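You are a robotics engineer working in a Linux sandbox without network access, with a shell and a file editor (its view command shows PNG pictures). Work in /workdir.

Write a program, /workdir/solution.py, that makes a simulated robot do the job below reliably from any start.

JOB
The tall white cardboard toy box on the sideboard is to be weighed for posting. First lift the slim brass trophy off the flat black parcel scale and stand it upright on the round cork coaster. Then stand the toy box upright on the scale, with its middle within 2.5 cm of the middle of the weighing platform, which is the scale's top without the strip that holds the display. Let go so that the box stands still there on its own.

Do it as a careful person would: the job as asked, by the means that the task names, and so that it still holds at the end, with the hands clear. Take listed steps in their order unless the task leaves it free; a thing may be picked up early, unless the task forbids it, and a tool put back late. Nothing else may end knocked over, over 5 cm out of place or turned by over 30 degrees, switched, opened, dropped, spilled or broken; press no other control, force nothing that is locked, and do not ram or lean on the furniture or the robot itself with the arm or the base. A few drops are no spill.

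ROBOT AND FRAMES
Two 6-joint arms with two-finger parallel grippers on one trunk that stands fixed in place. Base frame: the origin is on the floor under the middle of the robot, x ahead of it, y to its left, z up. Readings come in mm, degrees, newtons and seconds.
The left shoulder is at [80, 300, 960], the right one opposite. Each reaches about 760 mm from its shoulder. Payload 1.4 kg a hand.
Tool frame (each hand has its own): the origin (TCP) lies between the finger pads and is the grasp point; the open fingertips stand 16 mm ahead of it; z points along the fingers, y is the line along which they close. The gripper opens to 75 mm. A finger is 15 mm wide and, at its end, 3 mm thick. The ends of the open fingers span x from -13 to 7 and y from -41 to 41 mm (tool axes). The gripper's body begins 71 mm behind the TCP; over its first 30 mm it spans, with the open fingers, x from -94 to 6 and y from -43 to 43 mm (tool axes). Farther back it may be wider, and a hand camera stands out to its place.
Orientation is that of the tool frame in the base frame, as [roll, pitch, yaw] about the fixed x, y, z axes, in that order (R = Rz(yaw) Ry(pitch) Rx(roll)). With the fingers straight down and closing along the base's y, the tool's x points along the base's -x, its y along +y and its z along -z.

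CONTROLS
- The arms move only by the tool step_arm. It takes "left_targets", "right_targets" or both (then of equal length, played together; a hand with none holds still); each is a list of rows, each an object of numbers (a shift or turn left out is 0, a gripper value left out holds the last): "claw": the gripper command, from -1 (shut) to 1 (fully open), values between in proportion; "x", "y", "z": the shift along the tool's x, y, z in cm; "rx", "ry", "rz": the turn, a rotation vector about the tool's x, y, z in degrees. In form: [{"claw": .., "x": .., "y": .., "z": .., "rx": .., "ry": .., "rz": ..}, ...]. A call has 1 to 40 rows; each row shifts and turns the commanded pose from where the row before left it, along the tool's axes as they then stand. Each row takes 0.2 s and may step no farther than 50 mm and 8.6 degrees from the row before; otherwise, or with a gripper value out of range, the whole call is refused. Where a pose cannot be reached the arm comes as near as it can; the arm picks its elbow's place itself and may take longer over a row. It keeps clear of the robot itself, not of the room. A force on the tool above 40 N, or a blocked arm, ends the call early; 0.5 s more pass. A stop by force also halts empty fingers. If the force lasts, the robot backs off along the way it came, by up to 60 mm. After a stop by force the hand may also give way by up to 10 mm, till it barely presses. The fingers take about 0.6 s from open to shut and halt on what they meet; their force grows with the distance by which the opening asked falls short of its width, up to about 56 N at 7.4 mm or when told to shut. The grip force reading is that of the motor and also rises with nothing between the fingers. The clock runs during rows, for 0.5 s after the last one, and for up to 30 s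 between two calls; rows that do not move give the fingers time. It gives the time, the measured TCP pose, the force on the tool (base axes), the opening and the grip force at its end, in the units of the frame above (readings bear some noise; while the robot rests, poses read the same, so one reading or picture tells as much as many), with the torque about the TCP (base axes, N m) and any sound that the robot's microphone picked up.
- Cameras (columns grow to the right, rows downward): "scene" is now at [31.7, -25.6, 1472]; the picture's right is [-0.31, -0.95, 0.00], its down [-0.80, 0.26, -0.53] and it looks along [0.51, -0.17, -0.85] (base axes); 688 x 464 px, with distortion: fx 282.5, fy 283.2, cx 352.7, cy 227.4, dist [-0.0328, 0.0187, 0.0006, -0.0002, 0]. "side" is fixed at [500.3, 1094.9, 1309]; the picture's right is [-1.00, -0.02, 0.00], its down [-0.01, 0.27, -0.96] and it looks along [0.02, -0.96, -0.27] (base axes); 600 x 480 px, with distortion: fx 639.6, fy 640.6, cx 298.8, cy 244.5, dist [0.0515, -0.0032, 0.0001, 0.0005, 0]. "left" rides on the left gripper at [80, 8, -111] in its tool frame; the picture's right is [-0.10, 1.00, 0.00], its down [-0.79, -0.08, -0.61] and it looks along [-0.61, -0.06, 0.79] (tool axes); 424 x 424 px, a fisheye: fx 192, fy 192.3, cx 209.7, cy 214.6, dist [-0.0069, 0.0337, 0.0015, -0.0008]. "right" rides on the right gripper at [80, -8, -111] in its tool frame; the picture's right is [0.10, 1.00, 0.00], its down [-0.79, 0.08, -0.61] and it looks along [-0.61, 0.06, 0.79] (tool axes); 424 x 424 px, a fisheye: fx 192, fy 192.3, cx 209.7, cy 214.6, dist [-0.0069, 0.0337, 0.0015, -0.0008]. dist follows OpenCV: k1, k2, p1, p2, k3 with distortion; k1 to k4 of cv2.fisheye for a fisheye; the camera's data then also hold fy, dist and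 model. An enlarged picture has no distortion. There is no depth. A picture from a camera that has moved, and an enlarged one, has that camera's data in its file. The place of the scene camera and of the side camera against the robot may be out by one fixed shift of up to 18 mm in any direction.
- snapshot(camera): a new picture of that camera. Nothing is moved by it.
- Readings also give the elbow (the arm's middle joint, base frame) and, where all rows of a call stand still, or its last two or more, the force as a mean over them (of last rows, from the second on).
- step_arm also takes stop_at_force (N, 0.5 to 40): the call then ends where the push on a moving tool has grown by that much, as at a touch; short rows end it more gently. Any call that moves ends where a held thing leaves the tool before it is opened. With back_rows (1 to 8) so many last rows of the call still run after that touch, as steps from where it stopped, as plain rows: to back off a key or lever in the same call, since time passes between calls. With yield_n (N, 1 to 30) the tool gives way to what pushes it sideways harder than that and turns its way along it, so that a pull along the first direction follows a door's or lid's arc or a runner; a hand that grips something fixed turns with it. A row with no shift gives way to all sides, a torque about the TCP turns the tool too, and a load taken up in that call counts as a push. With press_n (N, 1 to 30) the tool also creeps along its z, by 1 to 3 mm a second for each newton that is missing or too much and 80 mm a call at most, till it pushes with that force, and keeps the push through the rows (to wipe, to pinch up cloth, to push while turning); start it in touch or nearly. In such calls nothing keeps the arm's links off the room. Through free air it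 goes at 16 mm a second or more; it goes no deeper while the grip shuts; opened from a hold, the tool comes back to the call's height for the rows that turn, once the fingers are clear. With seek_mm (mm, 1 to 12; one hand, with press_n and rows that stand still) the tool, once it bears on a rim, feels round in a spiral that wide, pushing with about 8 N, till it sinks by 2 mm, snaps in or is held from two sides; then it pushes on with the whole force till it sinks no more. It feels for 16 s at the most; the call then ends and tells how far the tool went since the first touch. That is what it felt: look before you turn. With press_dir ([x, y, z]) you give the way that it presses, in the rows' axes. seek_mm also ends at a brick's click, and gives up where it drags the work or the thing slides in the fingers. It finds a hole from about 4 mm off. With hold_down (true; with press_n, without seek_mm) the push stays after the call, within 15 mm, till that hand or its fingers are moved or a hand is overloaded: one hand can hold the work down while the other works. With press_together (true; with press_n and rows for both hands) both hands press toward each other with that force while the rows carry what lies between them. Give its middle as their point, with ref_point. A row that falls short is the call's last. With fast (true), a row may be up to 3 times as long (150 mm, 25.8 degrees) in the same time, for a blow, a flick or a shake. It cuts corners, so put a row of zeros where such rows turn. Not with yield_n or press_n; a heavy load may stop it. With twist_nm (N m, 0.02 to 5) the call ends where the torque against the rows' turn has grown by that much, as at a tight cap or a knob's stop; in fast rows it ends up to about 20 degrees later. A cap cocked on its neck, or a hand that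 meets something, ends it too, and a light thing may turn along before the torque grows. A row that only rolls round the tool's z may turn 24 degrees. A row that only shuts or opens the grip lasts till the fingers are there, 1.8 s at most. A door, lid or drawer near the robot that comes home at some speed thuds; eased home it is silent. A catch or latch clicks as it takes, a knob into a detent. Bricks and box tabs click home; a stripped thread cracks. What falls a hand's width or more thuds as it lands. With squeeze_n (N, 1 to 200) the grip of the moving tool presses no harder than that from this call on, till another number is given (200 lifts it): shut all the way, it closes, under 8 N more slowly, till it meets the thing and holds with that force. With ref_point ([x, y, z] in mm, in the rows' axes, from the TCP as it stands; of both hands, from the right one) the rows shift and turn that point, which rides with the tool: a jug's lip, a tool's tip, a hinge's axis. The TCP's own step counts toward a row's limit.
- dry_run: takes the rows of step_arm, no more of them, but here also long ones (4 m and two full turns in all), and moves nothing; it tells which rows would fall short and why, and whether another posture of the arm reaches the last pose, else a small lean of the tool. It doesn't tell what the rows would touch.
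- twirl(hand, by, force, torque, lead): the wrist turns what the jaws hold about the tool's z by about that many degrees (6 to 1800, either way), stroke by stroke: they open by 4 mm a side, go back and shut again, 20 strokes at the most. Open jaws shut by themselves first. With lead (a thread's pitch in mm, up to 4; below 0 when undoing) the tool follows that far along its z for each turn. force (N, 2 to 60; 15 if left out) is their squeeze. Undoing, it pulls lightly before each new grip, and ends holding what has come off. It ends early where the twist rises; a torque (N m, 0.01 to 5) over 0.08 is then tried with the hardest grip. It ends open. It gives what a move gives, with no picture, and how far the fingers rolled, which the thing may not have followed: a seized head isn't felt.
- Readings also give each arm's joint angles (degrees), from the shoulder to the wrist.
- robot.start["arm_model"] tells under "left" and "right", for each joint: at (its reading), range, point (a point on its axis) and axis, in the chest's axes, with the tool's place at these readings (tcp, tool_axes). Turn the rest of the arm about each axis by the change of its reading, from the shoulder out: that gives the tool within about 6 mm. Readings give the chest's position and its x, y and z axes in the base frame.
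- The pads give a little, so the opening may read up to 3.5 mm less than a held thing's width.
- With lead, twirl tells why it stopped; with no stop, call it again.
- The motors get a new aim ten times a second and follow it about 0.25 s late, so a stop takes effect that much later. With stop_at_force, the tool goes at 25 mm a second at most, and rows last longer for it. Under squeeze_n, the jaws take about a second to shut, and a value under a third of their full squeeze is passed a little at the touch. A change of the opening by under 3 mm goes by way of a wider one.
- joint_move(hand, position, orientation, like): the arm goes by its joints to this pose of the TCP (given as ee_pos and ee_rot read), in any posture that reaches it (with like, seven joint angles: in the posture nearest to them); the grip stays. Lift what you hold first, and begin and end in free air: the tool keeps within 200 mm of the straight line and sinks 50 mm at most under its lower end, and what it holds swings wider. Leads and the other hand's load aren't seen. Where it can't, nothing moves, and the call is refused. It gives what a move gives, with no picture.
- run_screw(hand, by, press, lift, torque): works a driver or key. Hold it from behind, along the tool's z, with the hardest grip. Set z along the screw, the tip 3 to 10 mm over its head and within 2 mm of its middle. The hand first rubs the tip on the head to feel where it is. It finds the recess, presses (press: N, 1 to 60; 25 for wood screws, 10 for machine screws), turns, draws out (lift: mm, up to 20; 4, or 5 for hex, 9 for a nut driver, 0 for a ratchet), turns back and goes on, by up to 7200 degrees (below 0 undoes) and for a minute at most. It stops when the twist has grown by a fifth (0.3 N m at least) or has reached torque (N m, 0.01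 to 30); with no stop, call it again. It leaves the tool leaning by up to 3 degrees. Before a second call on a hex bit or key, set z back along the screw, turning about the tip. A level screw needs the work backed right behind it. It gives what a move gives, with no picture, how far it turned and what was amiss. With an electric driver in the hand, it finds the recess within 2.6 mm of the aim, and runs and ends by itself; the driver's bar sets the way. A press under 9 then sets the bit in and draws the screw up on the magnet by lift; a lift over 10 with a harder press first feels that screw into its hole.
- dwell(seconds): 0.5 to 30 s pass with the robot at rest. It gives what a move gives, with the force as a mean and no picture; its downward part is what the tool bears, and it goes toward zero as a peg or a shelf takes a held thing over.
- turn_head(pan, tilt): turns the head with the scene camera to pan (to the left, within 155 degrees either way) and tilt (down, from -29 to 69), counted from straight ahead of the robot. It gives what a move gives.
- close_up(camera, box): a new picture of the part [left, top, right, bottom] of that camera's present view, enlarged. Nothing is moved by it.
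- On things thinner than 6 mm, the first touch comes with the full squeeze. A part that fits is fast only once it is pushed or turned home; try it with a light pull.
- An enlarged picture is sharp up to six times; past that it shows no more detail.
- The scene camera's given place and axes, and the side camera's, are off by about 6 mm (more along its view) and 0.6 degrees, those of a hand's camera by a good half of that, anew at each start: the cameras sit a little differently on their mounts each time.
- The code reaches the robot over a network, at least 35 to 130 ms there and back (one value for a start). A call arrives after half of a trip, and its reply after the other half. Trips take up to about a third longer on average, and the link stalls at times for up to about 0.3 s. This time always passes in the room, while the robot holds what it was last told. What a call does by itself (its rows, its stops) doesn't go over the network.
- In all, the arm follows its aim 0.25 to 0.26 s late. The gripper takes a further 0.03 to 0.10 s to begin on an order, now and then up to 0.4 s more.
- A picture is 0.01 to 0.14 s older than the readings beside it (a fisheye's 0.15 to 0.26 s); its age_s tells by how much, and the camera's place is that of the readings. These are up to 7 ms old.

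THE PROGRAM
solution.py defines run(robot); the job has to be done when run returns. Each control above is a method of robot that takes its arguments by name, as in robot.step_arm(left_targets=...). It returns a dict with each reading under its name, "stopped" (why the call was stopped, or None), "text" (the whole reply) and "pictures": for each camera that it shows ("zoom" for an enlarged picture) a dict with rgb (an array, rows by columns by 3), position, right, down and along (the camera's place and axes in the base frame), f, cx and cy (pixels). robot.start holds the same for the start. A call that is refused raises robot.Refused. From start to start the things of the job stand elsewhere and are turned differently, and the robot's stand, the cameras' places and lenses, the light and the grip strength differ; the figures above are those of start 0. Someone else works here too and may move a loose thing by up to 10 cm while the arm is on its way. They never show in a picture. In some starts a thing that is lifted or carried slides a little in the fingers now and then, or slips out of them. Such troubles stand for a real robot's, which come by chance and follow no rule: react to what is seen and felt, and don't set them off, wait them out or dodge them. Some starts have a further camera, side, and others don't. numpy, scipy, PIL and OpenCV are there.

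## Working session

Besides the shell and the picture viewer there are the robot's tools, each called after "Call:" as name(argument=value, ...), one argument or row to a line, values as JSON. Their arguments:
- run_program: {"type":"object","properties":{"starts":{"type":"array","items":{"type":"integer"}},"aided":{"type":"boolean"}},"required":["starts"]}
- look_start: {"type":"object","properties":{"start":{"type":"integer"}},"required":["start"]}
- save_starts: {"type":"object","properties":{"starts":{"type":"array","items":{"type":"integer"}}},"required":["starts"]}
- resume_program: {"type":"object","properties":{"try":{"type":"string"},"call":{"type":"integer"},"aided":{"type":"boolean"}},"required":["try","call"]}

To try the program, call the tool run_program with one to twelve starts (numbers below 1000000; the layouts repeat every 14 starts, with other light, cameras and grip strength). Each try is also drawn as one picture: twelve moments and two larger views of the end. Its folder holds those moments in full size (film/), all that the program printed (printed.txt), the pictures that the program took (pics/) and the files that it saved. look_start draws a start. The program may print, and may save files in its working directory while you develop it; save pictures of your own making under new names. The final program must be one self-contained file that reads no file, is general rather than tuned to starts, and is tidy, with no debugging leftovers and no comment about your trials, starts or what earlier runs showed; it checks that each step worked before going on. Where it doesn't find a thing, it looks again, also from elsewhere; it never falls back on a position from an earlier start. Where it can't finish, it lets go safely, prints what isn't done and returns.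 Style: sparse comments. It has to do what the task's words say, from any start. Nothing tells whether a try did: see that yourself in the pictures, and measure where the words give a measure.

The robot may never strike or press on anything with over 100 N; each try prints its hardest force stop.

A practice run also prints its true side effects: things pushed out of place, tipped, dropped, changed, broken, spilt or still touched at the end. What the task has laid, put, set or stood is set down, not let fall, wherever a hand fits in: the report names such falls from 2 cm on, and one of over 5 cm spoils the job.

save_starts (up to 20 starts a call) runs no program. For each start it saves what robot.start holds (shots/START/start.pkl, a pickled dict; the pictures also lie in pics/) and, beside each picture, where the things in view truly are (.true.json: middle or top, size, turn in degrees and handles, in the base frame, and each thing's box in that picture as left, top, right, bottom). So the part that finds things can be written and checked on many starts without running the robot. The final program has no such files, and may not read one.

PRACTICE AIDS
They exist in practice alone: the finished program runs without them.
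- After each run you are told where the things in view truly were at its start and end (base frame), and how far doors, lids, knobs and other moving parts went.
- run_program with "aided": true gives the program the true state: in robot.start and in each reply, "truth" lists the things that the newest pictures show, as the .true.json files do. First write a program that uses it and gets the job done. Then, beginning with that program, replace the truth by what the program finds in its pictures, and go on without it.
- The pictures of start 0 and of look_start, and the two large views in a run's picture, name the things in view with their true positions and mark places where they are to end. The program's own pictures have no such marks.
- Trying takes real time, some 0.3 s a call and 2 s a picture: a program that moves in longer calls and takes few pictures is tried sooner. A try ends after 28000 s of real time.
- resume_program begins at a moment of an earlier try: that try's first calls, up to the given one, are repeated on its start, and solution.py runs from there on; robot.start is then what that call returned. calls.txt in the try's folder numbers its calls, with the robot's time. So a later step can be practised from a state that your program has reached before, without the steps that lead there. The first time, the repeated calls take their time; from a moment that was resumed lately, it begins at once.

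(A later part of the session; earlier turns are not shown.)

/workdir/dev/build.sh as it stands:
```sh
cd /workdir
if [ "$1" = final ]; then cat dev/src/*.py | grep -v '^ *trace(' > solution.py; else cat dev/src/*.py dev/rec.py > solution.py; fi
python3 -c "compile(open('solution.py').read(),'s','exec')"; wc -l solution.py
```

Call:
run_program(
  starts=[104,105,106,107,108,109,110,111,112,113],
)

```text
start 104: the program ran to its end; ended at 332 s after 357 calls; force stops 0; side effects: none; picture: runs/022_start104/film.png
truly, at the start (base frame, mm): brass trophy middle [648.0, -130.0, 949.0], turned -90.0 degrees; coaster top [539.0, 171.0, 840.0], turned -6.0 degrees; toy robot box middle [620.0, -310.0, 958.0], turned 0.0 degrees; parcel scale pan top [648.0, -130.0, 852.0], turned -90.0 degrees; wooden souvenir block middle [550.0, 339.0, 897.0], turned -90.0 degrees; parcel scale tare button middle [544.0, -185.0, 854.0], slid to -0.0 (shut 0.0, open 2.0); coaster middle [539.0, 171.0, 837.0], turned -6.0 degrees; parcel scale middle [630.0, -130.0, 843.0], turned -90.0 degrees; sideboard drawer middle [591.0, 108.0, 736.0], slid to 0.0 (shut 0.0, open 195.0); keepsake chest drawer middle [687.0, 188.0, 857.0], slid to 0.0 (shut 0.0, open 90.0); forest picture block middle [595.0, 547.0, 874.0], turned -90.0 degrees; keepsake chest lid middle [705.0, 188.0, 954.0], turned to -0.0 degrees (shut 0.0, open 92.0); keepsake chest middle [707.0, 188.0, 890.0], turned -90.0 degrees; camera middle [685.0, 144.0, 1011.0], turned -90.0 degrees; model ship middle [652.0, 630.0, 1036.0], turned -90.0 degrees; right light bar button middle [722.0, -543.0, 956.0], slid to -0.0 (shut 0.0, open 3.0)
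truly, at the end (base frame, mm): brass trophy middle [541.0, 169.0, 937.0], turned -58.0 degrees; coaster top [539.0, 171.0, 840.0], turned -6.0 degrees; toy robot box middle [652.0, -132.0, 976.0], turned 17.0 degrees; parcel scale pan top [648.0, -130.0, 852.0], turned -90.0 degrees; wooden souvenir block middle [550.0, 339.0, 897.0], turned -90.0 degrees; coaster middle [539.0, 171.0, 837.0], turned -6.0 degrees; parcel scale tare button middle [544.0, -185.0, 854.0], slid to -0.0 (shut 0.0, open 2.0); forest picture block middle [595.0, 547.0, 874.0], turned -90.0 degrees; parcel scale middle [630.0, -130.0, 843.0], turned -90.0 degrees; keepsake chest lid middle [705.0, 188.0, 954.0], turned to -0.0 degrees (shut 0.0, open 92.0); model ship middle [652.0, 630.0, 1036.0], turned -90.0 degrees; keepsake chest drawer middle [687.0, 188.0, 857.0], slid to 0.0 (shut 0.0, open 90.0); camera middle [685.0, 144.0, 1011.0], turned -90.0 degrees; keepsake chest middle [707.0, 188.0, 890.0], turned -90.0 degrees; sideboard drawer middle [591.0, 108.0, 736.0], slid to 0.0 (shut 0.0, open 195.0)
truly, parts that move: parcel scale tare button slides from 0 (shut) to 2 (open) mm: -0 at the start, -0 to -0 on the way, -0 at the end; sideboard drawer slides from 0 (shut) to 195 (open) mm: 0 at the start, 0 to 0 on the way, 0 at the end; keepsake chest drawer slides from 0 (shut) to 90 (open) mm: 0 at the start, 0 to 0 on the way, 0 at the end; keepsake chest lid turns from 0 (shut) to 92 (open) degrees: -0 at the start, -0 to -0 on the way, -0 at the end; right light bar button slides from 0 (shut) to 3 (open) mm: -0 at the start, -0 to -0 on the way, -0 at the end
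Trouble: the trophy is not between the fingers
Trouble: the trophy is not between the fingers
Trouble: the trophy is not between the fingers
Trouble: the toy box is not between the fingers
Done: the trophy stands on the coaster and the toy box on the scale.

start 105: the program ran to its end; ended at 144 s after 154 calls; force stops 0; side effects: none; picture: runs/022_start105/film.png
truly, at the start (base frame, mm): brass trophy middle [598.0, -130.0, 949.0], turned -90.0 degrees; coaster top [503.0, 157.0, 840.0], turned -160.0 degrees; toy robot box middle [570.0, -310.0, 958.0], turned 0.0 degrees; parcel scale pan top [598.0, -130.0, 852.0], turned -90.0 degrees; wooden souvenir block middle [500.0, 339.0, 897.0], turned -90.0 degrees; coaster middle [503.0, 157.0, 837.0], turned -160.0 degrees; parcel scale tare button middle [494.0, -185.0, 854.0], slid to -0.0 (shut 0.0, open 2.0); keepsake chest drawer middle [637.0, 188.0, 857.0], slid to 0.0 (shut 0.0, open 90.0); forest picture block middle [545.0, 547.0, 874.0], turned -90.0 degrees; sideboard drawer middle [541.0, 108.0, 736.0], slid to 0.0 (shut 0.0, open 195.0); keepsake chest middle [657.0, 188.0, 890.0], turned -90.0 degrees; keepsake chest lid middle [655.0, 188.0, 954.0], turned to -0.0 degrees (shut 0.0, open 92.0); camera middle [635.0, 144.0, 1011.0], turned -90.0 degrees; parcel scale middle [580.0, -130.0, 843.0], turned -90.0 degrees; model ship middle [602.0, 630.0, 1036.0], turned -90.0 degrees; right light bar button middle [672.0, -543.0, 956.0], slid to -0.0 (shut 0.0, open 3.0)
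truly, at the end (base frame, mm): brass trophy middle [506.0, 158.0, 937.0], turned -64.0 degrees; coaster top [503.0, 157.0, 840.0], turned -160.0 degrees; toy robot box middle [598.0, -130.0, 976.0], turned 20.0 degrees; parcel scale pan top [598.0, -130.0, 852.0], turned -90.0 degrees; wooden souvenir block middle [500.0, 339.0, 897.0], turned -90.0 degrees; parcel scale tare button middle [494.0, -185.0, 854.0], slid to -0.0 (shut 0.0, open 2.0); coaster middle [503.0, 157.0, 837.0], turned -160.0 degrees; forest picture block middle [545.0, 547.0, 874.0], turned -90.0 degrees; keepsake chest lid middle [655.0, 188.0, 954.0], turned to -0.0 degrees (shut 0.0, open 92.0); model ship middle [602.0, 630.0, 1036.0], turned -90.0 degrees; keepsake chest drawer middle [637.0, 188.0, 857.0], slid to 0.0 (shut 0.0, open 90.0); camera middle [635.0, 144.0, 1011.0], turned -90.0 degrees; parcel scale middle [580.0, -130.0, 843.0], turned -90.0 degrees; keepsake chest middle [657.0, 188.0, 890.0], turned -90.0 degrees; right light bar button middle [672.0, -543.0, 956.0], slid to -0.0 (shut 0.0, open 3.0); sideboard drawer middle [541.0, 108.0, 736.0], slid to 0.0 (shut 0.0, open 195.0)
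truly, parts that move: parcel scale tare button slides from 0 (shut) to 2 (open) mm: -0 at the start, -0 to -0 on the way, -0 at the end; keepsake chest drawer slides from 0 (shut) to 90 (open) mm: 0 at the start, 0 to 0 on the way, 0 at the end; sideboard drawer slides from 0 (shut) to 195 (open) mm: 0 at the start, 0 to 0 on the way, 0 at the end; keepsake chest lid turns from 0 (shut) to 92 (open) degrees: -0 at the start, -0 to -0 on the way, -0 at the end; right light bar button slides from 0 (shut) to 3 (open) mm: -0 at the start, -0 to -0 on the way, -0 at the end
Done: the trophy stands on the coaster and the toy box on the scale.

start 106: the program ran to its end; ended at 134 s after 150 calls; force stops 0; side effects: none; picture: runs/022_start106/film.png
truly, at the start (base frame, mm): brass trophy middle [598.0, -80.0, 949.0], turned -90.0 degrees; coaster top [512.0, 200.0, 840.0], turned 8.0 degrees; toy robot box middle [570.0, -260.0, 958.0], turned 0.0 degrees; parcel scale pan top [598.0, -80.0, 852.0], turned -90.0 degrees; wooden souvenir block middle [500.0, 389.0, 897.0], turned -90.0 degrees; coaster middle [512.0, 200.0, 837.0], turned 8.0 degrees; keepsake chest drawer middle [637.0, 238.0, 857.0], slid to 0.0 (shut 0.0, open 90.0); sideboard drawer middle [541.0, 158.0, 736.0], slid to 0.0 (shut 0.0, open 195.0); parcel scale tare button middle [494.0, -135.0, 854.0], slid to -0.0 (shut 0.0, open 2.0); keepsake chest middle [657.0, 238.0, 890.0], turned -90.0 degrees; keepsake chest lid middle [655.0, 238.0, 954.0], turned to -0.0 degrees (shut 0.0, open 92.0); camera middle [635.0, 194.0, 1011.0], turned -90.0 degrees; forest picture block middle [545.0, 597.0, 874.0], turned -90.0 degrees; parcel scale middle [580.0, -80.0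, 843.0], turned -90.0 degrees; model ship middle [602.0, 680.0, 1036.0], turned -90.0 degrees; right light bar button middle [672.0, -493.0, 956.0], slid to -0.0 (shut 0.0, open 3.0)
truly, at the end (base frame, mm): brass trophy middle [515.0, 200.0, 937.0], turned -60.0 degrees; coaster top [512.0, 200.0, 840.0], turned 8.0 degrees; toy robot box middle [599.0, -79.0, 976.0], turned 24.0 degrees; parcel scale pan top [598.0, -80.0, 852.0], turned -90.0 degrees; wooden souvenir block middle [500.0, 389.0, 897.0], turned -90.0 degrees; coaster middle [512.0, 200.0, 837.0], turned 8.0 degrees; parcel scale tare button middle [494.0, -135.0, 854.0], slid to -0.0 (shut 0.0, open 2.0); keepsake chest lid middle [655.0, 238.0, 954.0], turned to -0.0 degrees (shut 0.0, open 92.0); keepsake chest drawer middle [637.0, 238.0, 857.0], slid to 0.0 (shut 0.0, open 90.0); camera middle [635.0, 194.0, 1011.0], turned -90.0 degrees; forest picture block middle [545.0, 597.0, 874.0], turned -90.0 degrees; keepsake chest middle [657.0, 238.0, 890.0], turned -90.0 degrees; sideboard drawer middle [541.0, 158.0, 736.0], slid to 0.0 (shut 0.0, open 195.0); parcel scale middle [580.0, -80.0, 843.0], turned -90.0 degrees; model ship middle [602.0, 680.0, 1036.0], turned -90.0 degrees
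truly, parts that move: keepsake chest drawer slides from 0 (shut) to 90 (open) mm: 0 at the start, 0 to 0 on the way, 0 at the end; sideboard drawer slides from 0 (shut) to 195 (open) mm: 0 at the start, 0 to 0 on the way, 0 at the end; parcel scale tare button slides from 0 (shut) to 2 (open) mm: -0 at the start, -0 to -0 on the way, -0 at the end; keepsake chest lid turns from 0 (shut) to 92 (open) degrees: -0 at the start, -0 to -0 on the way, -0 at the end; right light bar button slides from 0 (shut) to 3 (open) mm: -0 at the start, -0 to -0 on the way, -0 at the end
Done: the trophy stands on the coaster and the toy box on the scale.

start 107: the program ran to its end; ended at 138 s after 155 calls; force stops 0; side effects: none; picture: runs/022_start107/film.png
truly, at the start (base frame, mm): brass trophy middle [598.0, -80.0, 949.0], turned -90.0 degrees; coaster top [487.0, 187.0, 840.0], turned -50.0 degrees; toy robot box middle [570.0, -260.0, 958.0], turned 0.0 degrees; parcel scale pan top [598.0, -80.0, 852.0], turned -90.0 degrees; wooden souvenir block middle [500.0, 389.0, 897.0], turned -90.0 degrees; coaster middle [487.0, 187.0, 837.0], turned -50.0 degrees; keepsake chest drawer middle [637.0, 238.0, 857.0], slid to 0.0 (shut 0.0, open 90.0); sideboard drawer middle [541.0, 158.0, 736.0], slid to 0.0 (shut 0.0, open 195.0); parcel scale tare button middle [494.0, -135.0, 854.0], slid to -0.0 (shut 0.0, open 2.0); keepsake chest middle [657.0, 238.0, 890.0], turned -90.0 degrees; keepsake chest lid middle [655.0, 238.0, 954.0], turned to -0.0 degrees (shut 0.0, open 92.0); camera middle [635.0, 194.0, 1011.0], turned -90.0 degrees; forest picture block middle [545.0, 597.0, 874.0], turned -90.0 degrees; parcel scale middle [580.0, -80.0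, 843.0], turned -90.0 degrees; model ship middle [602.0, 680.0, 1036.0], turned -90.0 degrees; right light bar button middle [672.0, -493.0, 956.0], slid to -0.0 (shut 0.0, open 3.0)
truly, at the end (base frame, mm): brass trophy middle [491.0, 188.0, 937.0], turned -63.0 degrees; coaster top [487.0, 187.0, 840.0], turned -50.0 degrees; toy robot box middle [602.0, -81.0, 976.0], turned 21.0 degrees; parcel scale pan top [598.0, -80.0, 852.0], turned -90.0 degrees; wooden souvenir block middle [500.0, 389.0, 897.0], turned -90.0 degrees; coaster middle [487.0, 187.0, 837.0], turned -50.0 degrees; parcel scale tare button middle [494.0, -135.0, 854.0], slid to -0.0 (shut 0.0, open 2.0); keepsake chest lid middle [655.0, 238.0, 954.0], turned to -0.0 degrees (shut 0.0, open 92.0); keepsake chest drawer middle [637.0, 238.0, 857.0], slid to 0.0 (shut 0.0, open 90.0); camera middle [635.0, 194.0, 1011.0], turned -90.0 degrees; forest picture block middle [545.0, 597.0, 874.0], turned -90.0 degrees; keepsake chest middle [657.0, 238.0, 890.0], turned -90.0 degrees; right light bar button middle [672.0, -493.0, 956.0], slid to -0.0 (shut 0.0, open 3.0); sideboard drawer middle [541.0, 158.0, 736.0], slid to 0.0 (shut 0.0, open 195.0); parcel scale middle [580.0, -80.0, 843.0], turned -90.0 degrees; model ship middle [602.0, 680.0, 1036.0], turned -90.0 degrees
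truly, parts that move: keepsake chest drawer slides from 0 (shut) to 90 (open) mm: 0 at the start, 0 to 0 on the way, 0 at the end; sideboard drawer slides from 0 (shut) to 195 (open) mm: 0 at the start, 0 to 0 on the way, 0 at the end; parcel scale tare button slides from 0 (shut) to 2 (open) mm: -0 at the start, -0 to -0 on the way, -0 at the end; keepsake chest lid turns from 0 (shut) to 92 (open) degrees: -0 at the start, -0 to -0 on the way, -0 at the end; right light bar button slides from 0 (shut) to 3 (open) mm: -0 at the start, -0 to -0 on the way, -0 at the end
Done: the trophy stands on the coaster and the toy box on the scale.

start 108: the program ran to its end; ended at 139 s after 151 calls; force stops 0; side effects: none; picture: runs/022_start108/film.png
truly, at the start (base frame, mm): brass trophy middle [598.0, -130.0, 949.0], turned -90.0 degrees; coaster top [471.0, 134.0, 840.0], turned -82.0 degrees; toy robot box middle [570.0, -310.0, 958.0], turned 0.0 degrees; parcel scale pan top [598.0, -130.0, 852.0], turned -90.0 degrees; wooden souvenir block middle [500.0, 339.0, 897.0], turned -90.0 degrees; coaster middle [471.0, 134.0, 837.0], turned -82.0 degrees; parcel scale tare button middle [494.0, -185.0, 854.0], slid to -0.0 (shut 0.0, open 2.0); keepsake chest drawer middle [637.0, 188.0, 857.0], slid to 0.0 (shut 0.0, open 90.0); sideboard drawer middle [541.0, 108.0, 736.0], slid to 0.0 (shut 0.0, open 195.0); keepsake chest middle [657.0, 188.0, 890.0], turned -90.0 degrees; forest picture block middle [545.0, 547.0, 874.0], turned -90.0 degrees; keepsake chest lid middle [655.0, 188.0, 954.0], turned to -0.0 degrees (shut 0.0, open 92.0); camera middle [635.0, 144.0, 1011.0], turned -90.0 degrees; parcel scale middle [580.0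, -130.0, 843.0], turned -90.0 degrees; model ship middle [602.0, 630.0, 1036.0], turned -90.0 degrees; right light bar button middle [672.0, -543.0, 956.0], slid to -0.0 (shut 0.0, open 3.0)
truly, at the end (base frame, mm): brass trophy middle [473.0, 136.0, 937.0], turned -61.0 degrees; coaster top [471.0, 134.0, 840.0], turned -82.0 degrees; toy robot box middle [600.0, -130.0, 976.0], turned 18.0 degrees; parcel scale pan top [598.0, -130.0, 852.0], turned -90.0 degrees; wooden souvenir block middle [500.0, 339.0, 897.0], turned -90.0 degrees; parcel scale tare button middle [494.0, -185.0, 854.0], slid to -0.0 (shut 0.0, open 2.0); coaster middle [471.0, 134.0, 837.0], turned -82.0 degrees; forest picture block middle [545.0, 547.0, 874.0], turned -90.0 degrees; parcel scale middle [580.0, -130.0, 843.0], turned -90.0 degrees; keepsake chest lid middle [655.0, 188.0, 954.0], turned to -0.0 degrees (shut 0.0, open 92.0); keepsake chest drawer middle [637.0, 188.0, 857.0], slid to 0.0 (shut 0.0, open 90.0); model ship middle [602.0, 630.0, 1036.0], turned -90.0 degrees; camera middle [635.0, 144.0, 1011.0], turned -90.0 degrees; keepsake chest middle [657.0, 188.0, 890.0], turned -90.0 degrees; sideboard drawer middle [541.0, 108.0, 736.0], slid to 0.0 (shut 0.0, open 195.0)
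truly, parts that move: parcel scale tare button slides from 0 (shut) to 2 (open) mm: -0 at the start, -0 to -0 on the way, -0 at the end; keepsake chest drawer slides from 0 (shut) to 90 (open) mm: 0 at the start, 0 to 0 on the way, 0 at the end; sideboard drawer slides from 0 (shut) to 195 (open) mm: 0 at the start, 0 to 0 on the way, 0 at the end; keepsake chest lid turns from 0 (shut) to 92 (open) degrees: -0 at the start, -0 to -0 on the way, -0 at the end; right light bar button slides from 0 (shut) to 3 (open) mm: -0 at the start, -0 to -0 on the way, -0 at the end
Done: the trophy stands on the coaster and the toy box on the scale.

start 109: the program ran to its end; ended at 147 s after 162 calls; force stops 0; side effects: none; picture: runs/022_start109/film.png
truly, at the start (base frame, mm): brass trophy middle [598.0, -130.0, 949.0], turned -90.0 degrees; coaster top [461.0, 176.0, 840.0], turned -84.0 degrees; toy robot box middle [570.0, -310.0, 958.0], turned 0.0 degrees; parcel scale pan top [598.0, -130.0, 852.0], turned -90.0 degrees; wooden souvenir block middle [500.0, 339.0, 897.0], turned -90.0 degrees; coaster middle [461.0, 176.0, 837.0], turned -84.0 degrees; parcel scale tare button middle [494.0, -185.0, 854.0], slid to -0.0 (shut 0.0, open 2.0); keepsake chest drawer middle [637.0, 188.0, 857.0], slid to 0.0 (shut 0.0, open 90.0); sideboard drawer middle [541.0, 108.0, 736.0], slid to 0.0 (shut 0.0, open 195.0); forest picture block middle [545.0, 547.0, 874.0], turned -90.0 degrees; keepsake chest middle [657.0, 188.0, 890.0], turned -90.0 degrees; keepsake chest lid middle [655.0, 188.0, 954.0], turned to -0.0 degrees (shut 0.0, open 92.0); camera middle [635.0, 144.0, 1011.0], turned -90.0 degrees; parcel scale middle [580.0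, -130.0, 843.0], turned -90.0 degrees; model ship middle [602.0, 630.0, 1036.0], turned -90.0 degrees; right light bar button middle [672.0, -543.0, 956.0], slid to -0.0 (shut 0.0, open 3.0)
truly, at the end (base frame, mm): brass trophy middle [465.0, 179.0, 937.0], turned -56.0 degrees; coaster top [461.0, 176.0, 840.0], turned -84.0 degrees; toy robot box middle [601.0, -126.0, 976.0], turned 17.0 degrees; parcel scale pan top [598.0, -130.0, 852.0], turned -90.0 degrees; wooden souvenir block middle [500.0, 339.0, 897.0], turned -90.0 degrees; parcel scale tare button middle [494.0, -185.0, 854.0], slid to -0.0 (shut 0.0, open 2.0); coaster middle [461.0, 176.0, 837.0], turned -84.0 degrees; forest picture block middle [545.0, 547.0, 874.0], turned -90.0 degrees; parcel scale middle [580.0, -130.0, 843.0], turned -90.0 degrees; keepsake chest lid middle [655.0, 188.0, 954.0], turned to -0.0 degrees (shut 0.0, open 92.0); keepsake chest drawer middle [637.0, 188.0, 857.0], slid to 0.0 (shut 0.0, open 90.0); model ship middle [602.0, 630.0, 1036.0], turned -90.0 degrees; camera middle [635.0, 144.0, 1011.0], turned -90.0 degrees; keepsake chest middle [657.0, 188.0, 890.0], turned -90.0 degrees; right light bar button middle [672.0, -543.0, 956.0], slid to -0.0 (shut 0.0, open 3.0); sideboard drawer middle [541.0, 108.0, 736.0], slid to 0.0 (shut 0.0, open 195.0)
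truly, parts that move: parcel scale tare button slides from 0 (shut) to 2 (open) mm: -0 at the start, -0 to -0 on the way, -0 at the end; keepsake chest drawer slides from 0 (shut) to 90 (open) mm: 0 at the start, 0 to 0 on the way, 0 at the end; sideboard drawer slides from 0 (shut) to 195 (open) mm: 0 at the start, 0 to 0 on the way, 0 at the end; keepsake chest lid turns from 0 (shut) to 92 (open) degrees: -0 at the start, -0 to -0 on the way, -0 at the end; right light bar button slides from 0 (shut) to 3 (open) mm: -0 at the start, -0 to -0 on the way, -0 at the end
Done: the trophy stands on the coaster and the toy box on the scale.

start 110: the program ran to its end; ended at 173 s after 200 calls; force stops 0; side effects: none; picture: runs/022_start110/film.png
truly, at the start (base frame, mm): brass trophy middle [598.0, -80.0, 949.0], turned -90.0 degrees; coaster top [476.0, 162.0, 840.0], turned -109.0 degrees; toy robot box middle [570.0, -260.0, 958.0], turned 0.0 degrees; parcel scale pan top [598.0, -80.0, 852.0], turned -90.0 degrees; wooden souvenir block middle [500.0, 389.0, 897.0], turned -90.0 degrees; coaster middle [476.0, 162.0, 837.0], turned -109.0 degrees; keepsake chest drawer middle [637.0, 238.0, 857.0], slid to 0.0 (shut 0.0, open 90.0); parcel scale tare button middle [494.0, -135.0, 854.0], slid to -0.0 (shut 0.0, open 2.0); sideboard drawer middle [541.0, 158.0, 736.0], slid to 0.0 (shut 0.0, open 195.0); keepsake chest middle [657.0, 238.0, 890.0], turned -90.0 degrees; keepsake chest lid middle [655.0, 238.0, 954.0], turned to -0.0 degrees (shut 0.0, open 92.0); camera middle [635.0, 194.0, 1011.0], turned -90.0 degrees; forest picture block middle [545.0, 597.0, 874.0], turned -90.0 degrees; parcel scale middle [580.0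, -80.0, 843.0], turned -90.0 degrees; model ship middle [602.0, 680.0, 1036.0], turned -90.0 degrees; right light bar button middle [672.0, -493.0, 956.0], slid to -0.0 (shut 0.0, open 3.0)
truly, at the end (base frame, mm): brass trophy middle [481.0, 163.0, 937.0], turned -64.0 degrees; coaster top [476.0, 162.0, 840.0], turned -109.0 degrees; toy robot box middle [601.0, -83.0, 976.0], turned 21.0 degrees; parcel scale pan top [598.0, -80.0, 852.0], turned -90.0 degrees; wooden souvenir block middle [500.0, 389.0, 897.0], turned -90.0 degrees; coaster middle [476.0, 162.0, 837.0], turned -109.0 degrees; parcel scale tare button middle [494.0, -135.0, 854.0], slid to -0.0 (shut 0.0, open 2.0); keepsake chest lid middle [655.0, 238.0, 954.0], turned to -0.0 degrees (shut 0.0, open 92.0); camera middle [635.0, 194.0, 1011.0], turned -90.0 degrees; keepsake chest drawer middle [637.0, 238.0, 857.0], slid to 0.0 (shut 0.0, open 90.0); forest picture block middle [545.0, 597.0, 874.0], turned -90.0 degrees; keepsake chest middle [657.0, 238.0, 890.0], turned -90.0 degrees; right light bar button middle [672.0, -493.0, 956.0], slid to -0.0 (shut 0.0, open 3.0); parcel scale middle [580.0, -80.0, 843.0], turned -90.0 degrees; sideboard drawer middle [541.0, 158.0, 736.0], slid to 0.0 (shut 0.0, open 195.0); model ship middle [602.0, 680.0, 1036.0], turned -90.0 degrees
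truly, parts that move: keepsake chest drawer slides from 0 (shut) to 90 (open) mm: 0 at the start, 0 to 0 on the way, 0 at the end; parcel scale tare button slides from 0 (shut) to 2 (open) mm: -0 at the start, -0 to -0 on the way, -0 at the end; sideboard drawer slides from 0 (shut) to 195 (open) mm: 0 at the start, 0 to 0 on the way, 0 at the end; keepsake chest lid turns from 0 (shut) to 92 (open) degrees: -0 at the start, -0 to -0 on the way, -0 at the end; right light bar button slides from 0 (shut) to 3 (open) mm: -0 at the start, -0 to -0 on the way, -0 at the end
Trouble: the trophy is not between the fingers
Done: the trophy stands on the coaster and the toy box on the scale.

start 111: the program ran to its end; ended at 131 s after 148 calls; force stops 0; side effects: none; picture: runs/022_start111/film.png
truly, at the start (base frame, mm): brass trophy middle [598.0, -130.0, 949.0], turned -90.0 degrees; coaster top [489.0, 116.0, 840.0], turned 68.0 degrees; toy robot box middle [570.0, -310.0, 958.0], turned 0.0 degrees; parcel scale pan top [598.0, -130.0, 852.0], turned -90.0 degrees; wooden souvenir block middle [500.0, 339.0, 897.0], turned -90.0 degrees; coaster middle [489.0, 116.0, 837.0], turned 68.0 degrees; parcel scale tare button middle [494.0, -185.0, 854.0], slid to -0.0 (shut 0.0, open 2.0); keepsake chest drawer middle [637.0, 188.0, 857.0], slid to 0.0 (shut 0.0, open 90.0); sideboard drawer middle [541.0, 108.0, 736.0], slid to 0.0 (shut 0.0, open 195.0); forest picture block middle [545.0, 547.0, 874.0], turned -90.0 degrees; keepsake chest middle [657.0, 188.0, 890.0], turned -90.0 degrees; keepsake chest lid middle [655.0, 188.0, 954.0], turned to -0.0 degrees (shut 0.0, open 92.0); camera middle [635.0, 144.0, 1011.0], turned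 -90.0 degrees; parcel scale middle [580.0, -130.0, 843.0], turned -90.0 degrees; model ship middle [602.0, 630.0, 1036.0], turned -90.0 degrees; right light bar button middle [672.0, -543.0, 956.0], slid to -0.0 (shut 0.0, open 3.0)
truly, at the end (base frame, mm): brass trophy middle [495.0, 118.0, 937.0], turned -64.0 degrees; coaster top [489.0, 116.0, 840.0], turned 68.0 degrees; toy robot box middle [600.0, -131.0, 976.0], turned 19.0 degrees; parcel scale pan top [598.0, -130.0, 852.0], turned -90.0 degrees; wooden souvenir block middle [500.0, 339.0, 897.0], turned -90.0 degrees; parcel scale tare button middle [494.0, -185.0, 854.0], slid to -0.0 (shut 0.0, open 2.0); coaster middle [489.0, 116.0, 837.0], turned 68.0 degrees; forest picture block middle [545.0, 547.0, 874.0], turned -90.0 degrees; keepsake chest lid middle [655.0, 188.0, 954.0], turned to -0.0 degrees (shut 0.0, open 92.0); model ship middle [602.0, 630.0, 1036.0], turned -90.0 degrees; parcel scale middle [580.0, -130.0, 843.0], turned -90.0 degrees; keepsake chest drawer middle [637.0, 188.0, 857.0], slid to 0.0 (shut 0.0, open 90.0); camera middle [635.0, 144.0, 1011.0], turned -90.0 degrees; keepsake chest middle [657.0, 188.0, 890.0], turned -90.0 degrees; right light bar button middle [672.0, -543.0, 956.0], slid to -0.0 (shut 0.0, open 3.0); sideboard drawer middle [541.0, 108.0, 736.0], slid to 0.0 (shut 0.0, open 195.0)
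truly, parts that move: parcel scale tare button slides from 0 (shut) to 2 (open) mm: -0 at the start, -0 to -0 on the way, -0 at the end; keepsake chest drawer slides from 0 (shut) to 90 (open) mm: 0 at the start, 0 to 0 on the way, 0 at the end; sideboard drawer slides from 0 (shut) to 195 (open) mm: 0 at the start, 0 to 0 on the way, 0 at the end; keepsake chest lid turns from 0 (shut) to 92 (open) degrees: -0 at the start, -0 to -0 on the way, -0 at the end; right light bar button slides from 0 (shut) to 3 (open) mm: -0 at the start, -0 to -0 on the way, -0 at the end
Done: the trophy stands on the coaster and the toy box on the scale.

start 112: the program ran to its end; ended at 132 s after 155 calls; force stops 0; side effects: none; picture: runs/022_start112/film.png
truly, at the start (base frame, mm): brass trophy middle [648.0, -80.0, 949.0], turned -90.0 degrees; coaster top [539.0, 117.0, 840.0], turned 113.0 degrees; toy robot box middle [620.0, -260.0, 958.0], turned 0.0 degrees; parcel scale pan top [648.0, -80.0, 852.0], turned -90.0 degrees; wooden souvenir block middle [550.0, 389.0, 897.0], turned -90.0 degrees; parcel scale tare button middle [544.0, -135.0, 854.0], slid to -0.0 (shut 0.0, open 2.0); coaster middle [539.0, 117.0, 837.0], turned 113.0 degrees; sideboard drawer middle [591.0, 158.0, 736.0], slid to 0.0 (shut 0.0, open 195.0); keepsake chest drawer middle [687.0, 238.0, 857.0], slid to 0.0 (shut 0.0, open 90.0); keepsake chest lid middle [705.0, 238.0, 954.0], turned to -0.0 degrees (shut 0.0, open 92.0); keepsake chest middle [707.0, 238.0, 890.0], turned -90.0 degrees; parcel scale middle [630.0, -80.0, 843.0], turned -90.0 degrees; camera middle [685.0, 194.0, 1011.0], turned -90.0 degrees; forest picture block middle [595.0, 597.0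, 874.0], turned -90.0 degrees; right light bar button middle [722.0, -493.0, 956.0], slid to -0.0 (shut 0.0, open 3.0); model ship middle [652.0, 680.0, 1036.0], turned -90.0 degrees
truly, at the end (base frame, mm): brass trophy middle [541.0, 119.0, 937.0], turned -69.0 degrees; coaster top [539.0, 117.0, 840.0], turned 113.0 degrees; toy robot box middle [653.0, -79.0, 976.0], turned 20.0 degrees; parcel scale pan top [648.0, -80.0, 852.0], turned -90.0 degrees; wooden souvenir block middle [550.0, 389.0, 897.0], turned -90.0 degrees; parcel scale tare button middle [544.0, -135.0, 854.0], slid to -0.0 (shut 0.0, open 2.0); coaster middle [539.0, 117.0, 837.0], turned 113.0 degrees; keepsake chest lid middle [705.0, 238.0, 954.0], turned to -0.0 degrees (shut 0.0, open 92.0); forest picture block middle [595.0, 597.0, 874.0], turned -90.0 degrees; camera middle [685.0, 194.0, 1011.0], turned -90.0 degrees; keepsake chest drawer middle [687.0, 238.0, 857.0], slid to 0.0 (shut 0.0, open 90.0); keepsake chest middle [707.0, 238.0, 890.0], turned -90.0 degrees; sideboard drawer middle [591.0, 158.0, 736.0], slid to 0.0 (shut 0.0, open 195.0); right light bar button middle [722.0, -493.0, 956.0], slid to -0.0 (shut 0.0, open 3.0); parcel scale middle [630.0, -80.0, 843.0], turned -90.0 degrees; model ship middle [652.0, 680.0, 1036.0], turned -90.0 degrees
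truly, parts that move: parcel scale tare button slides from 0 (shut) to 2 (open) mm: -0 at the start, -0 to -0 on the way, -0 at the end; sideboard drawer slides from 0 (shut) to 195 (open) mm: 0 at the start, 0 to 0 on the way, 0 at the end; keepsake chest drawer slides from 0 (shut) to 90 (open) mm: 0 at the start, 0 to 0 on the way, 0 at the end; keepsake chest lid turns from 0 (shut) to 92 (open) degrees: -0 at the start, -0 to -0 on the way, -0 at the end; right light bar button slides from 0 (shut) to 3 (open) mm: -0 at the start, -0 to -0 on the way, -0 at the end
Done: the trophy stands on the coaster and the toy box on the scale.

start 113: the program ran to its end; ended at 127 s after 151 calls; force stops 0; side effects: none; picture: runs/022_start113/film.png
truly, at the start (base frame, mm): brass trophy middle [598.0, -80.0, 949.0], turned -90.0 degrees; coaster top [472.0, 136.0, 840.0], turned -16.0 degrees; toy robot box middle [570.0, -260.0, 958.0], turned 0.0 degrees; parcel scale pan top [598.0, -80.0, 852.0], turned -90.0 degrees; wooden souvenir block middle [500.0, 389.0, 897.0], turned -90.0 degrees; coaster middle [472.0, 136.0, 837.0], turned -16.0 degrees; keepsake chest drawer middle [637.0, 238.0, 857.0], slid to 0.0 (shut 0.0, open 90.0); sideboard drawer middle [541.0, 158.0, 736.0], slid to 0.0 (shut 0.0, open 195.0); parcel scale tare button middle [494.0, -135.0, 854.0], slid to -0.0 (shut 0.0, open 2.0); keepsake chest middle [657.0, 238.0, 890.0], turned -90.0 degrees; keepsake chest lid middle [655.0, 238.0, 954.0], turned to -0.0 degrees (shut 0.0, open 92.0); camera middle [635.0, 194.0, 1011.0], turned -90.0 degrees; forest picture block middle [545.0, 597.0, 874.0], turned -90.0 degrees; parcel scale middle [580.0, -80.0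, 843.0], turned -90.0 degrees; model ship middle [602.0, 680.0, 1036.0], turned -90.0 degrees; right light bar button middle [672.0, -493.0, 956.0], slid to -0.0 (shut 0.0, open 3.0)
truly, at the end (base frame, mm): brass trophy middle [472.0, 136.0, 937.0], turned -61.0 degrees; coaster top [472.0, 136.0, 840.0], turned -16.0 degrees; toy robot box middle [599.0, -80.0, 976.0], turned 24.0 degrees; parcel scale pan top [598.0, -80.0, 852.0], turned -90.0 degrees; wooden souvenir block middle [500.0, 389.0, 897.0], turned -90.0 degrees; parcel scale tare button middle [494.0, -135.0, 854.0], slid to -0.0 (shut 0.0, open 2.0); coaster middle [472.0, 136.0, 837.0], turned -16.0 degrees; keepsake chest lid middle [655.0, 238.0, 954.0], turned to -0.0 degrees (shut 0.0, open 92.0); camera middle [635.0, 194.0, 1011.0], turned -90.0 degrees; keepsake chest drawer middle [637.0, 238.0, 857.0], slid to 0.0 (shut 0.0, open 90.0); forest picture block middle [545.0, 597.0, 874.0], turned -90.0 degrees; right light bar button middle [672.0, -493.0, 956.0], slid to -0.0 (shut 0.0, open 3.0); keepsake chest middle [657.0, 238.0, 890.0], turned -90.0 degrees; parcel scale middle [580.0, -80.0, 843.0], turned -90.0 degrees; sideboard drawer middle [541.0, 158.0, 736.0], slid to 0.0 (shut 0.0, open 195.0); model ship middle [602.0, 680.0, 1036.0], turned -90.0 degrees
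truly, parts that move: keepsake chest drawer slides from 0 (shut) to 90 (open) mm: 0 at the start, 0 to 0 on the way, 0 at the end; sideboard drawer slides from 0 (shut) to 195 (open) mm: 0 at the start, 0 to 0 on the way, 0 at the end; parcel scale tare button slides from 0 (shut) to 2 (open) mm: -0 at the start, -0 to -0 on the way, -0 at the end; keepsake chest lid turns from 0 (shut) to 92 (open) degrees: -0 at the start, -0 to -0 on the way, -0 at the end; right light bar button slides from 0 (shut) to 3 (open) mm: -0 at the start, -0 to -0 on the way, -0 at the end
Done: the trophy stands on the coaster and the toy box on the scale.
```

View /workdir/runs/022_start104/film.png

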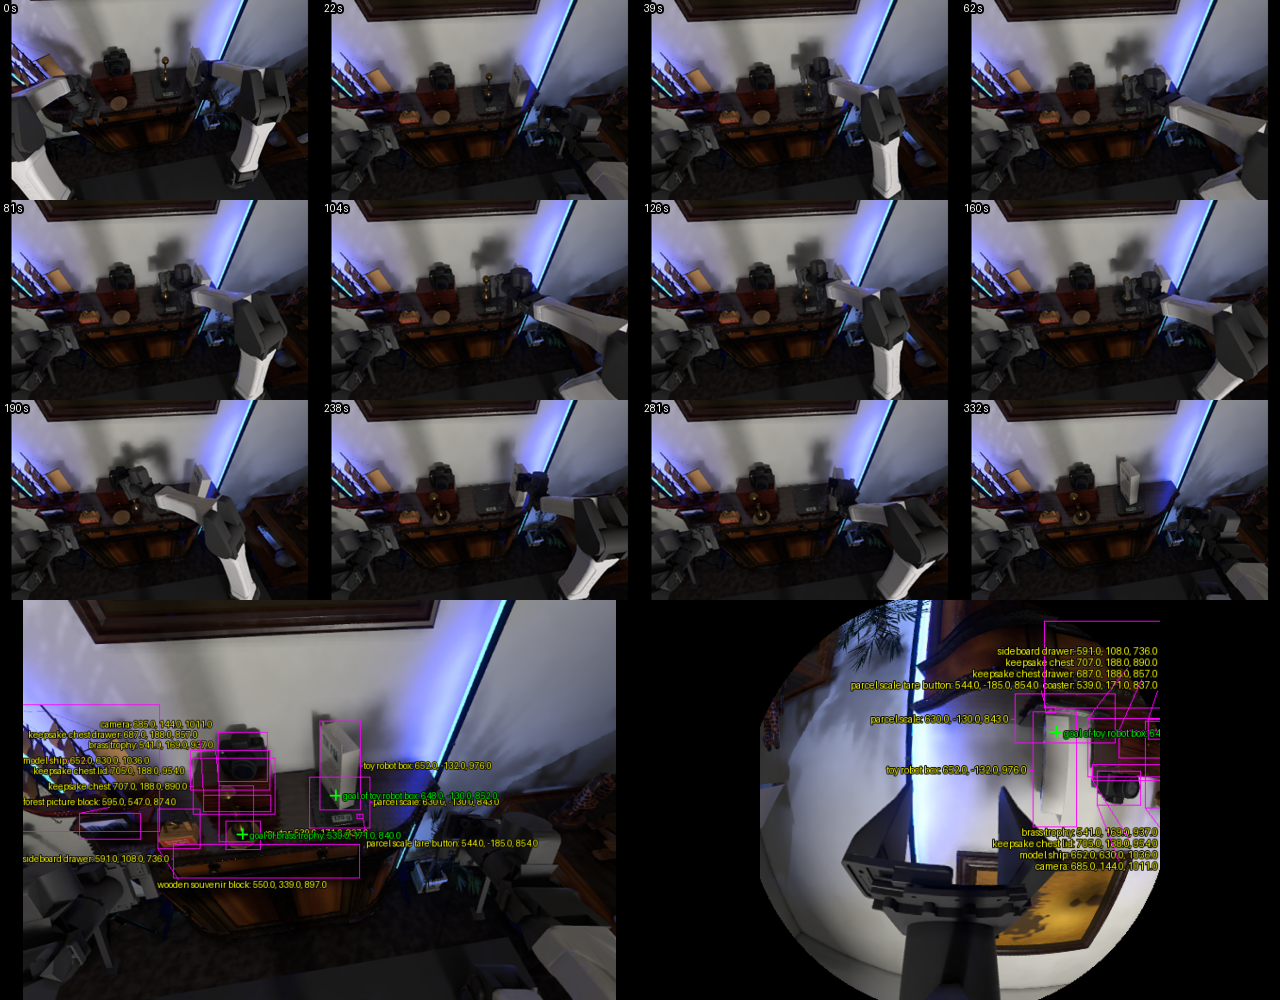

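```bash
cd /workdir && cp solution.py dev/old/final_a.py && cat dev/short.sh dev/sum.sh && sh dev/build.sh
```

```text
# short.sh dir from to : compact view of a log
awk -v a=$2 -v b=$3 '{ if (match($0,/#[0-9]+/)) n=substr($0,RSTART+1,RLENGTH-1)+0; if (n>=a && n<=b) print }' runs/$1/log.txt | grep -v 'still coaster\|still scale\|confirm coaster\|confirm scale\|dry every' | sed -E 's/ F \[[^]]*\]//; s/read-cmd \[ *([^ ]+) +([^ ]+) +([^ ]+)[^]]*\]/rc \3/; s/ off \[.*//; s/ yaw [^]]*\]/]/; s/vs truth //; s/ +/ /g' | cut -c1-170
# sum.sh runprefix : grips, troubles and lowest supports
for d in runs/$1*; do echo "== $d"; grep 'grip tcp\|>>\|  plan' $d/log.txt | sed -E 's/ *grip tcp \[ *([^ ]+) +[^ ]+ +([^]]+)\].* up \[ *[^ ]+ +([^]]+)\].*/\1,\2,\3/; s/ +/ /g; s/ radial.*//' | tr '\n' ';' | cut -c1-900; echo; done
1163 solution.py
```

Call:
run_program(
  starts=[104],
  aided=true,
)

```text
start 104: the program ran to its end; ended at 145 s after 158 calls; force stops 0; side effects: none; picture: runs/023_start104/film.png
truly, at the start (base frame, mm): brass trophy middle [648.0, -130.0, 949.0], turned -90.0 degrees; coaster top [539.0, 171.0, 840.0], turned -6.0 degrees; toy robot box middle [620.0, -310.0, 958.0], turned 0.0 degrees; parcel scale pan top [648.0, -130.0, 852.0], turned -90.0 degrees; wooden souvenir block middle [550.0, 339.0, 897.0], turned -90.0 degrees; parcel scale tare button middle [544.0, -185.0, 854.0], slid to -0.0 (shut 0.0, open 2.0); coaster middle [539.0, 171.0, 837.0], turned -6.0 degrees; parcel scale middle [630.0, -130.0, 843.0], turned -90.0 degrees; sideboard drawer middle [591.0, 108.0, 736.0], slid to 0.0 (shut 0.0, open 195.0); keepsake chest drawer middle [687.0, 188.0, 857.0], slid to 0.0 (shut 0.0, open 90.0); forest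 picture block middle [595.0, 547.0, 874.0], turned -90.0 degrees; keepsake chest lid middle [705.0, 188.0, 954.0], turned to -0.0 degrees (shut 0.0, open 92.0); keepsake chest middle [707.0, 188.0, 890.0], turned -90.0 degrees; camera middle [685.0, 144.0, 1011.0], turned -90.0 degrees; model ship middle [652.0, 630.0, 1036.0], turned -90.0 degrees; right light bar button middle [722.0, -543.0, 956.0], slid to -0.0 (shut 0.0, open 3.0)
truly, at the end (base frame, mm): brass trophy middle [539.0, 166.0, 937.0], turned -61.0 degrees; coaster top [539.0, 171.0, 840.0], turned -6.0 degrees; toy robot box middle [650.0, -130.0, 976.0], turned 17.0 degrees; parcel scale pan top [648.0, -130.0, 852.0], turned -90.0 degrees; wooden souvenir block middle [550.0, 339.0, 897.0], turned -90.0 degrees; coaster middle [539.0, 171.0, 837.0], turned -6.0 degrees; parcel scale tare button middle [544.0, -185.0, 854.0], slid to -0.0 (shut 0.0, open 2.0); forest picture block middle [595.0, 547.0, 874.0], turned -90.0 degrees; parcel scale middle [630.0, -130.0, 843.0], turned -90.0 degrees; keepsake chest lid middle [705.0, 188.0, 954.0], turned to -0.0 degrees (shut 0.0, open 92.0); model ship middle [652.0, 630.0, 1036.0], turned -90.0 degrees; keepsake chest drawer middle [687.0, 188.0, 857.0], slid to 0.0 (shut 0.0, open 90.0); camera middle [685.0, 144.0, 1011.0], turned -90.0 degrees; keepsake chest middle [707.0, 188.0, 890.0], turned -90.0 degrees; sideboard drawer middle [591.0, 108.0, 736.0], slid to 0.0 (shut 0.0, open 195.0)
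truly, parts that move: parcel scale tare button slides from 0 (shut) to 2 (open) mm: -0 at the start, -0 to -0 on the way, -0 at the end; sideboard drawer slides from 0 (shut) to 195 (open) mm: 0 at the start, 0 to 0 on the way, 0 at the end; keepsake chest drawer slides from 0 (shut) to 90 (open) mm: 0 at the start, 0 to 0 on the way, 0 at the end; keepsake chest lid turns from 0 (shut) to 92 (open) degrees: -0 at the start, -0 to -0 on the way, -0 at the end; right light bar button slides from 0 (shut) to 3 (open) mm: -0 at the start, -0 to -0 on the way, -0 at the end
#158 Done: the trophy stands on the coaster and the toy box on the scale.
#158 cpu 25
```

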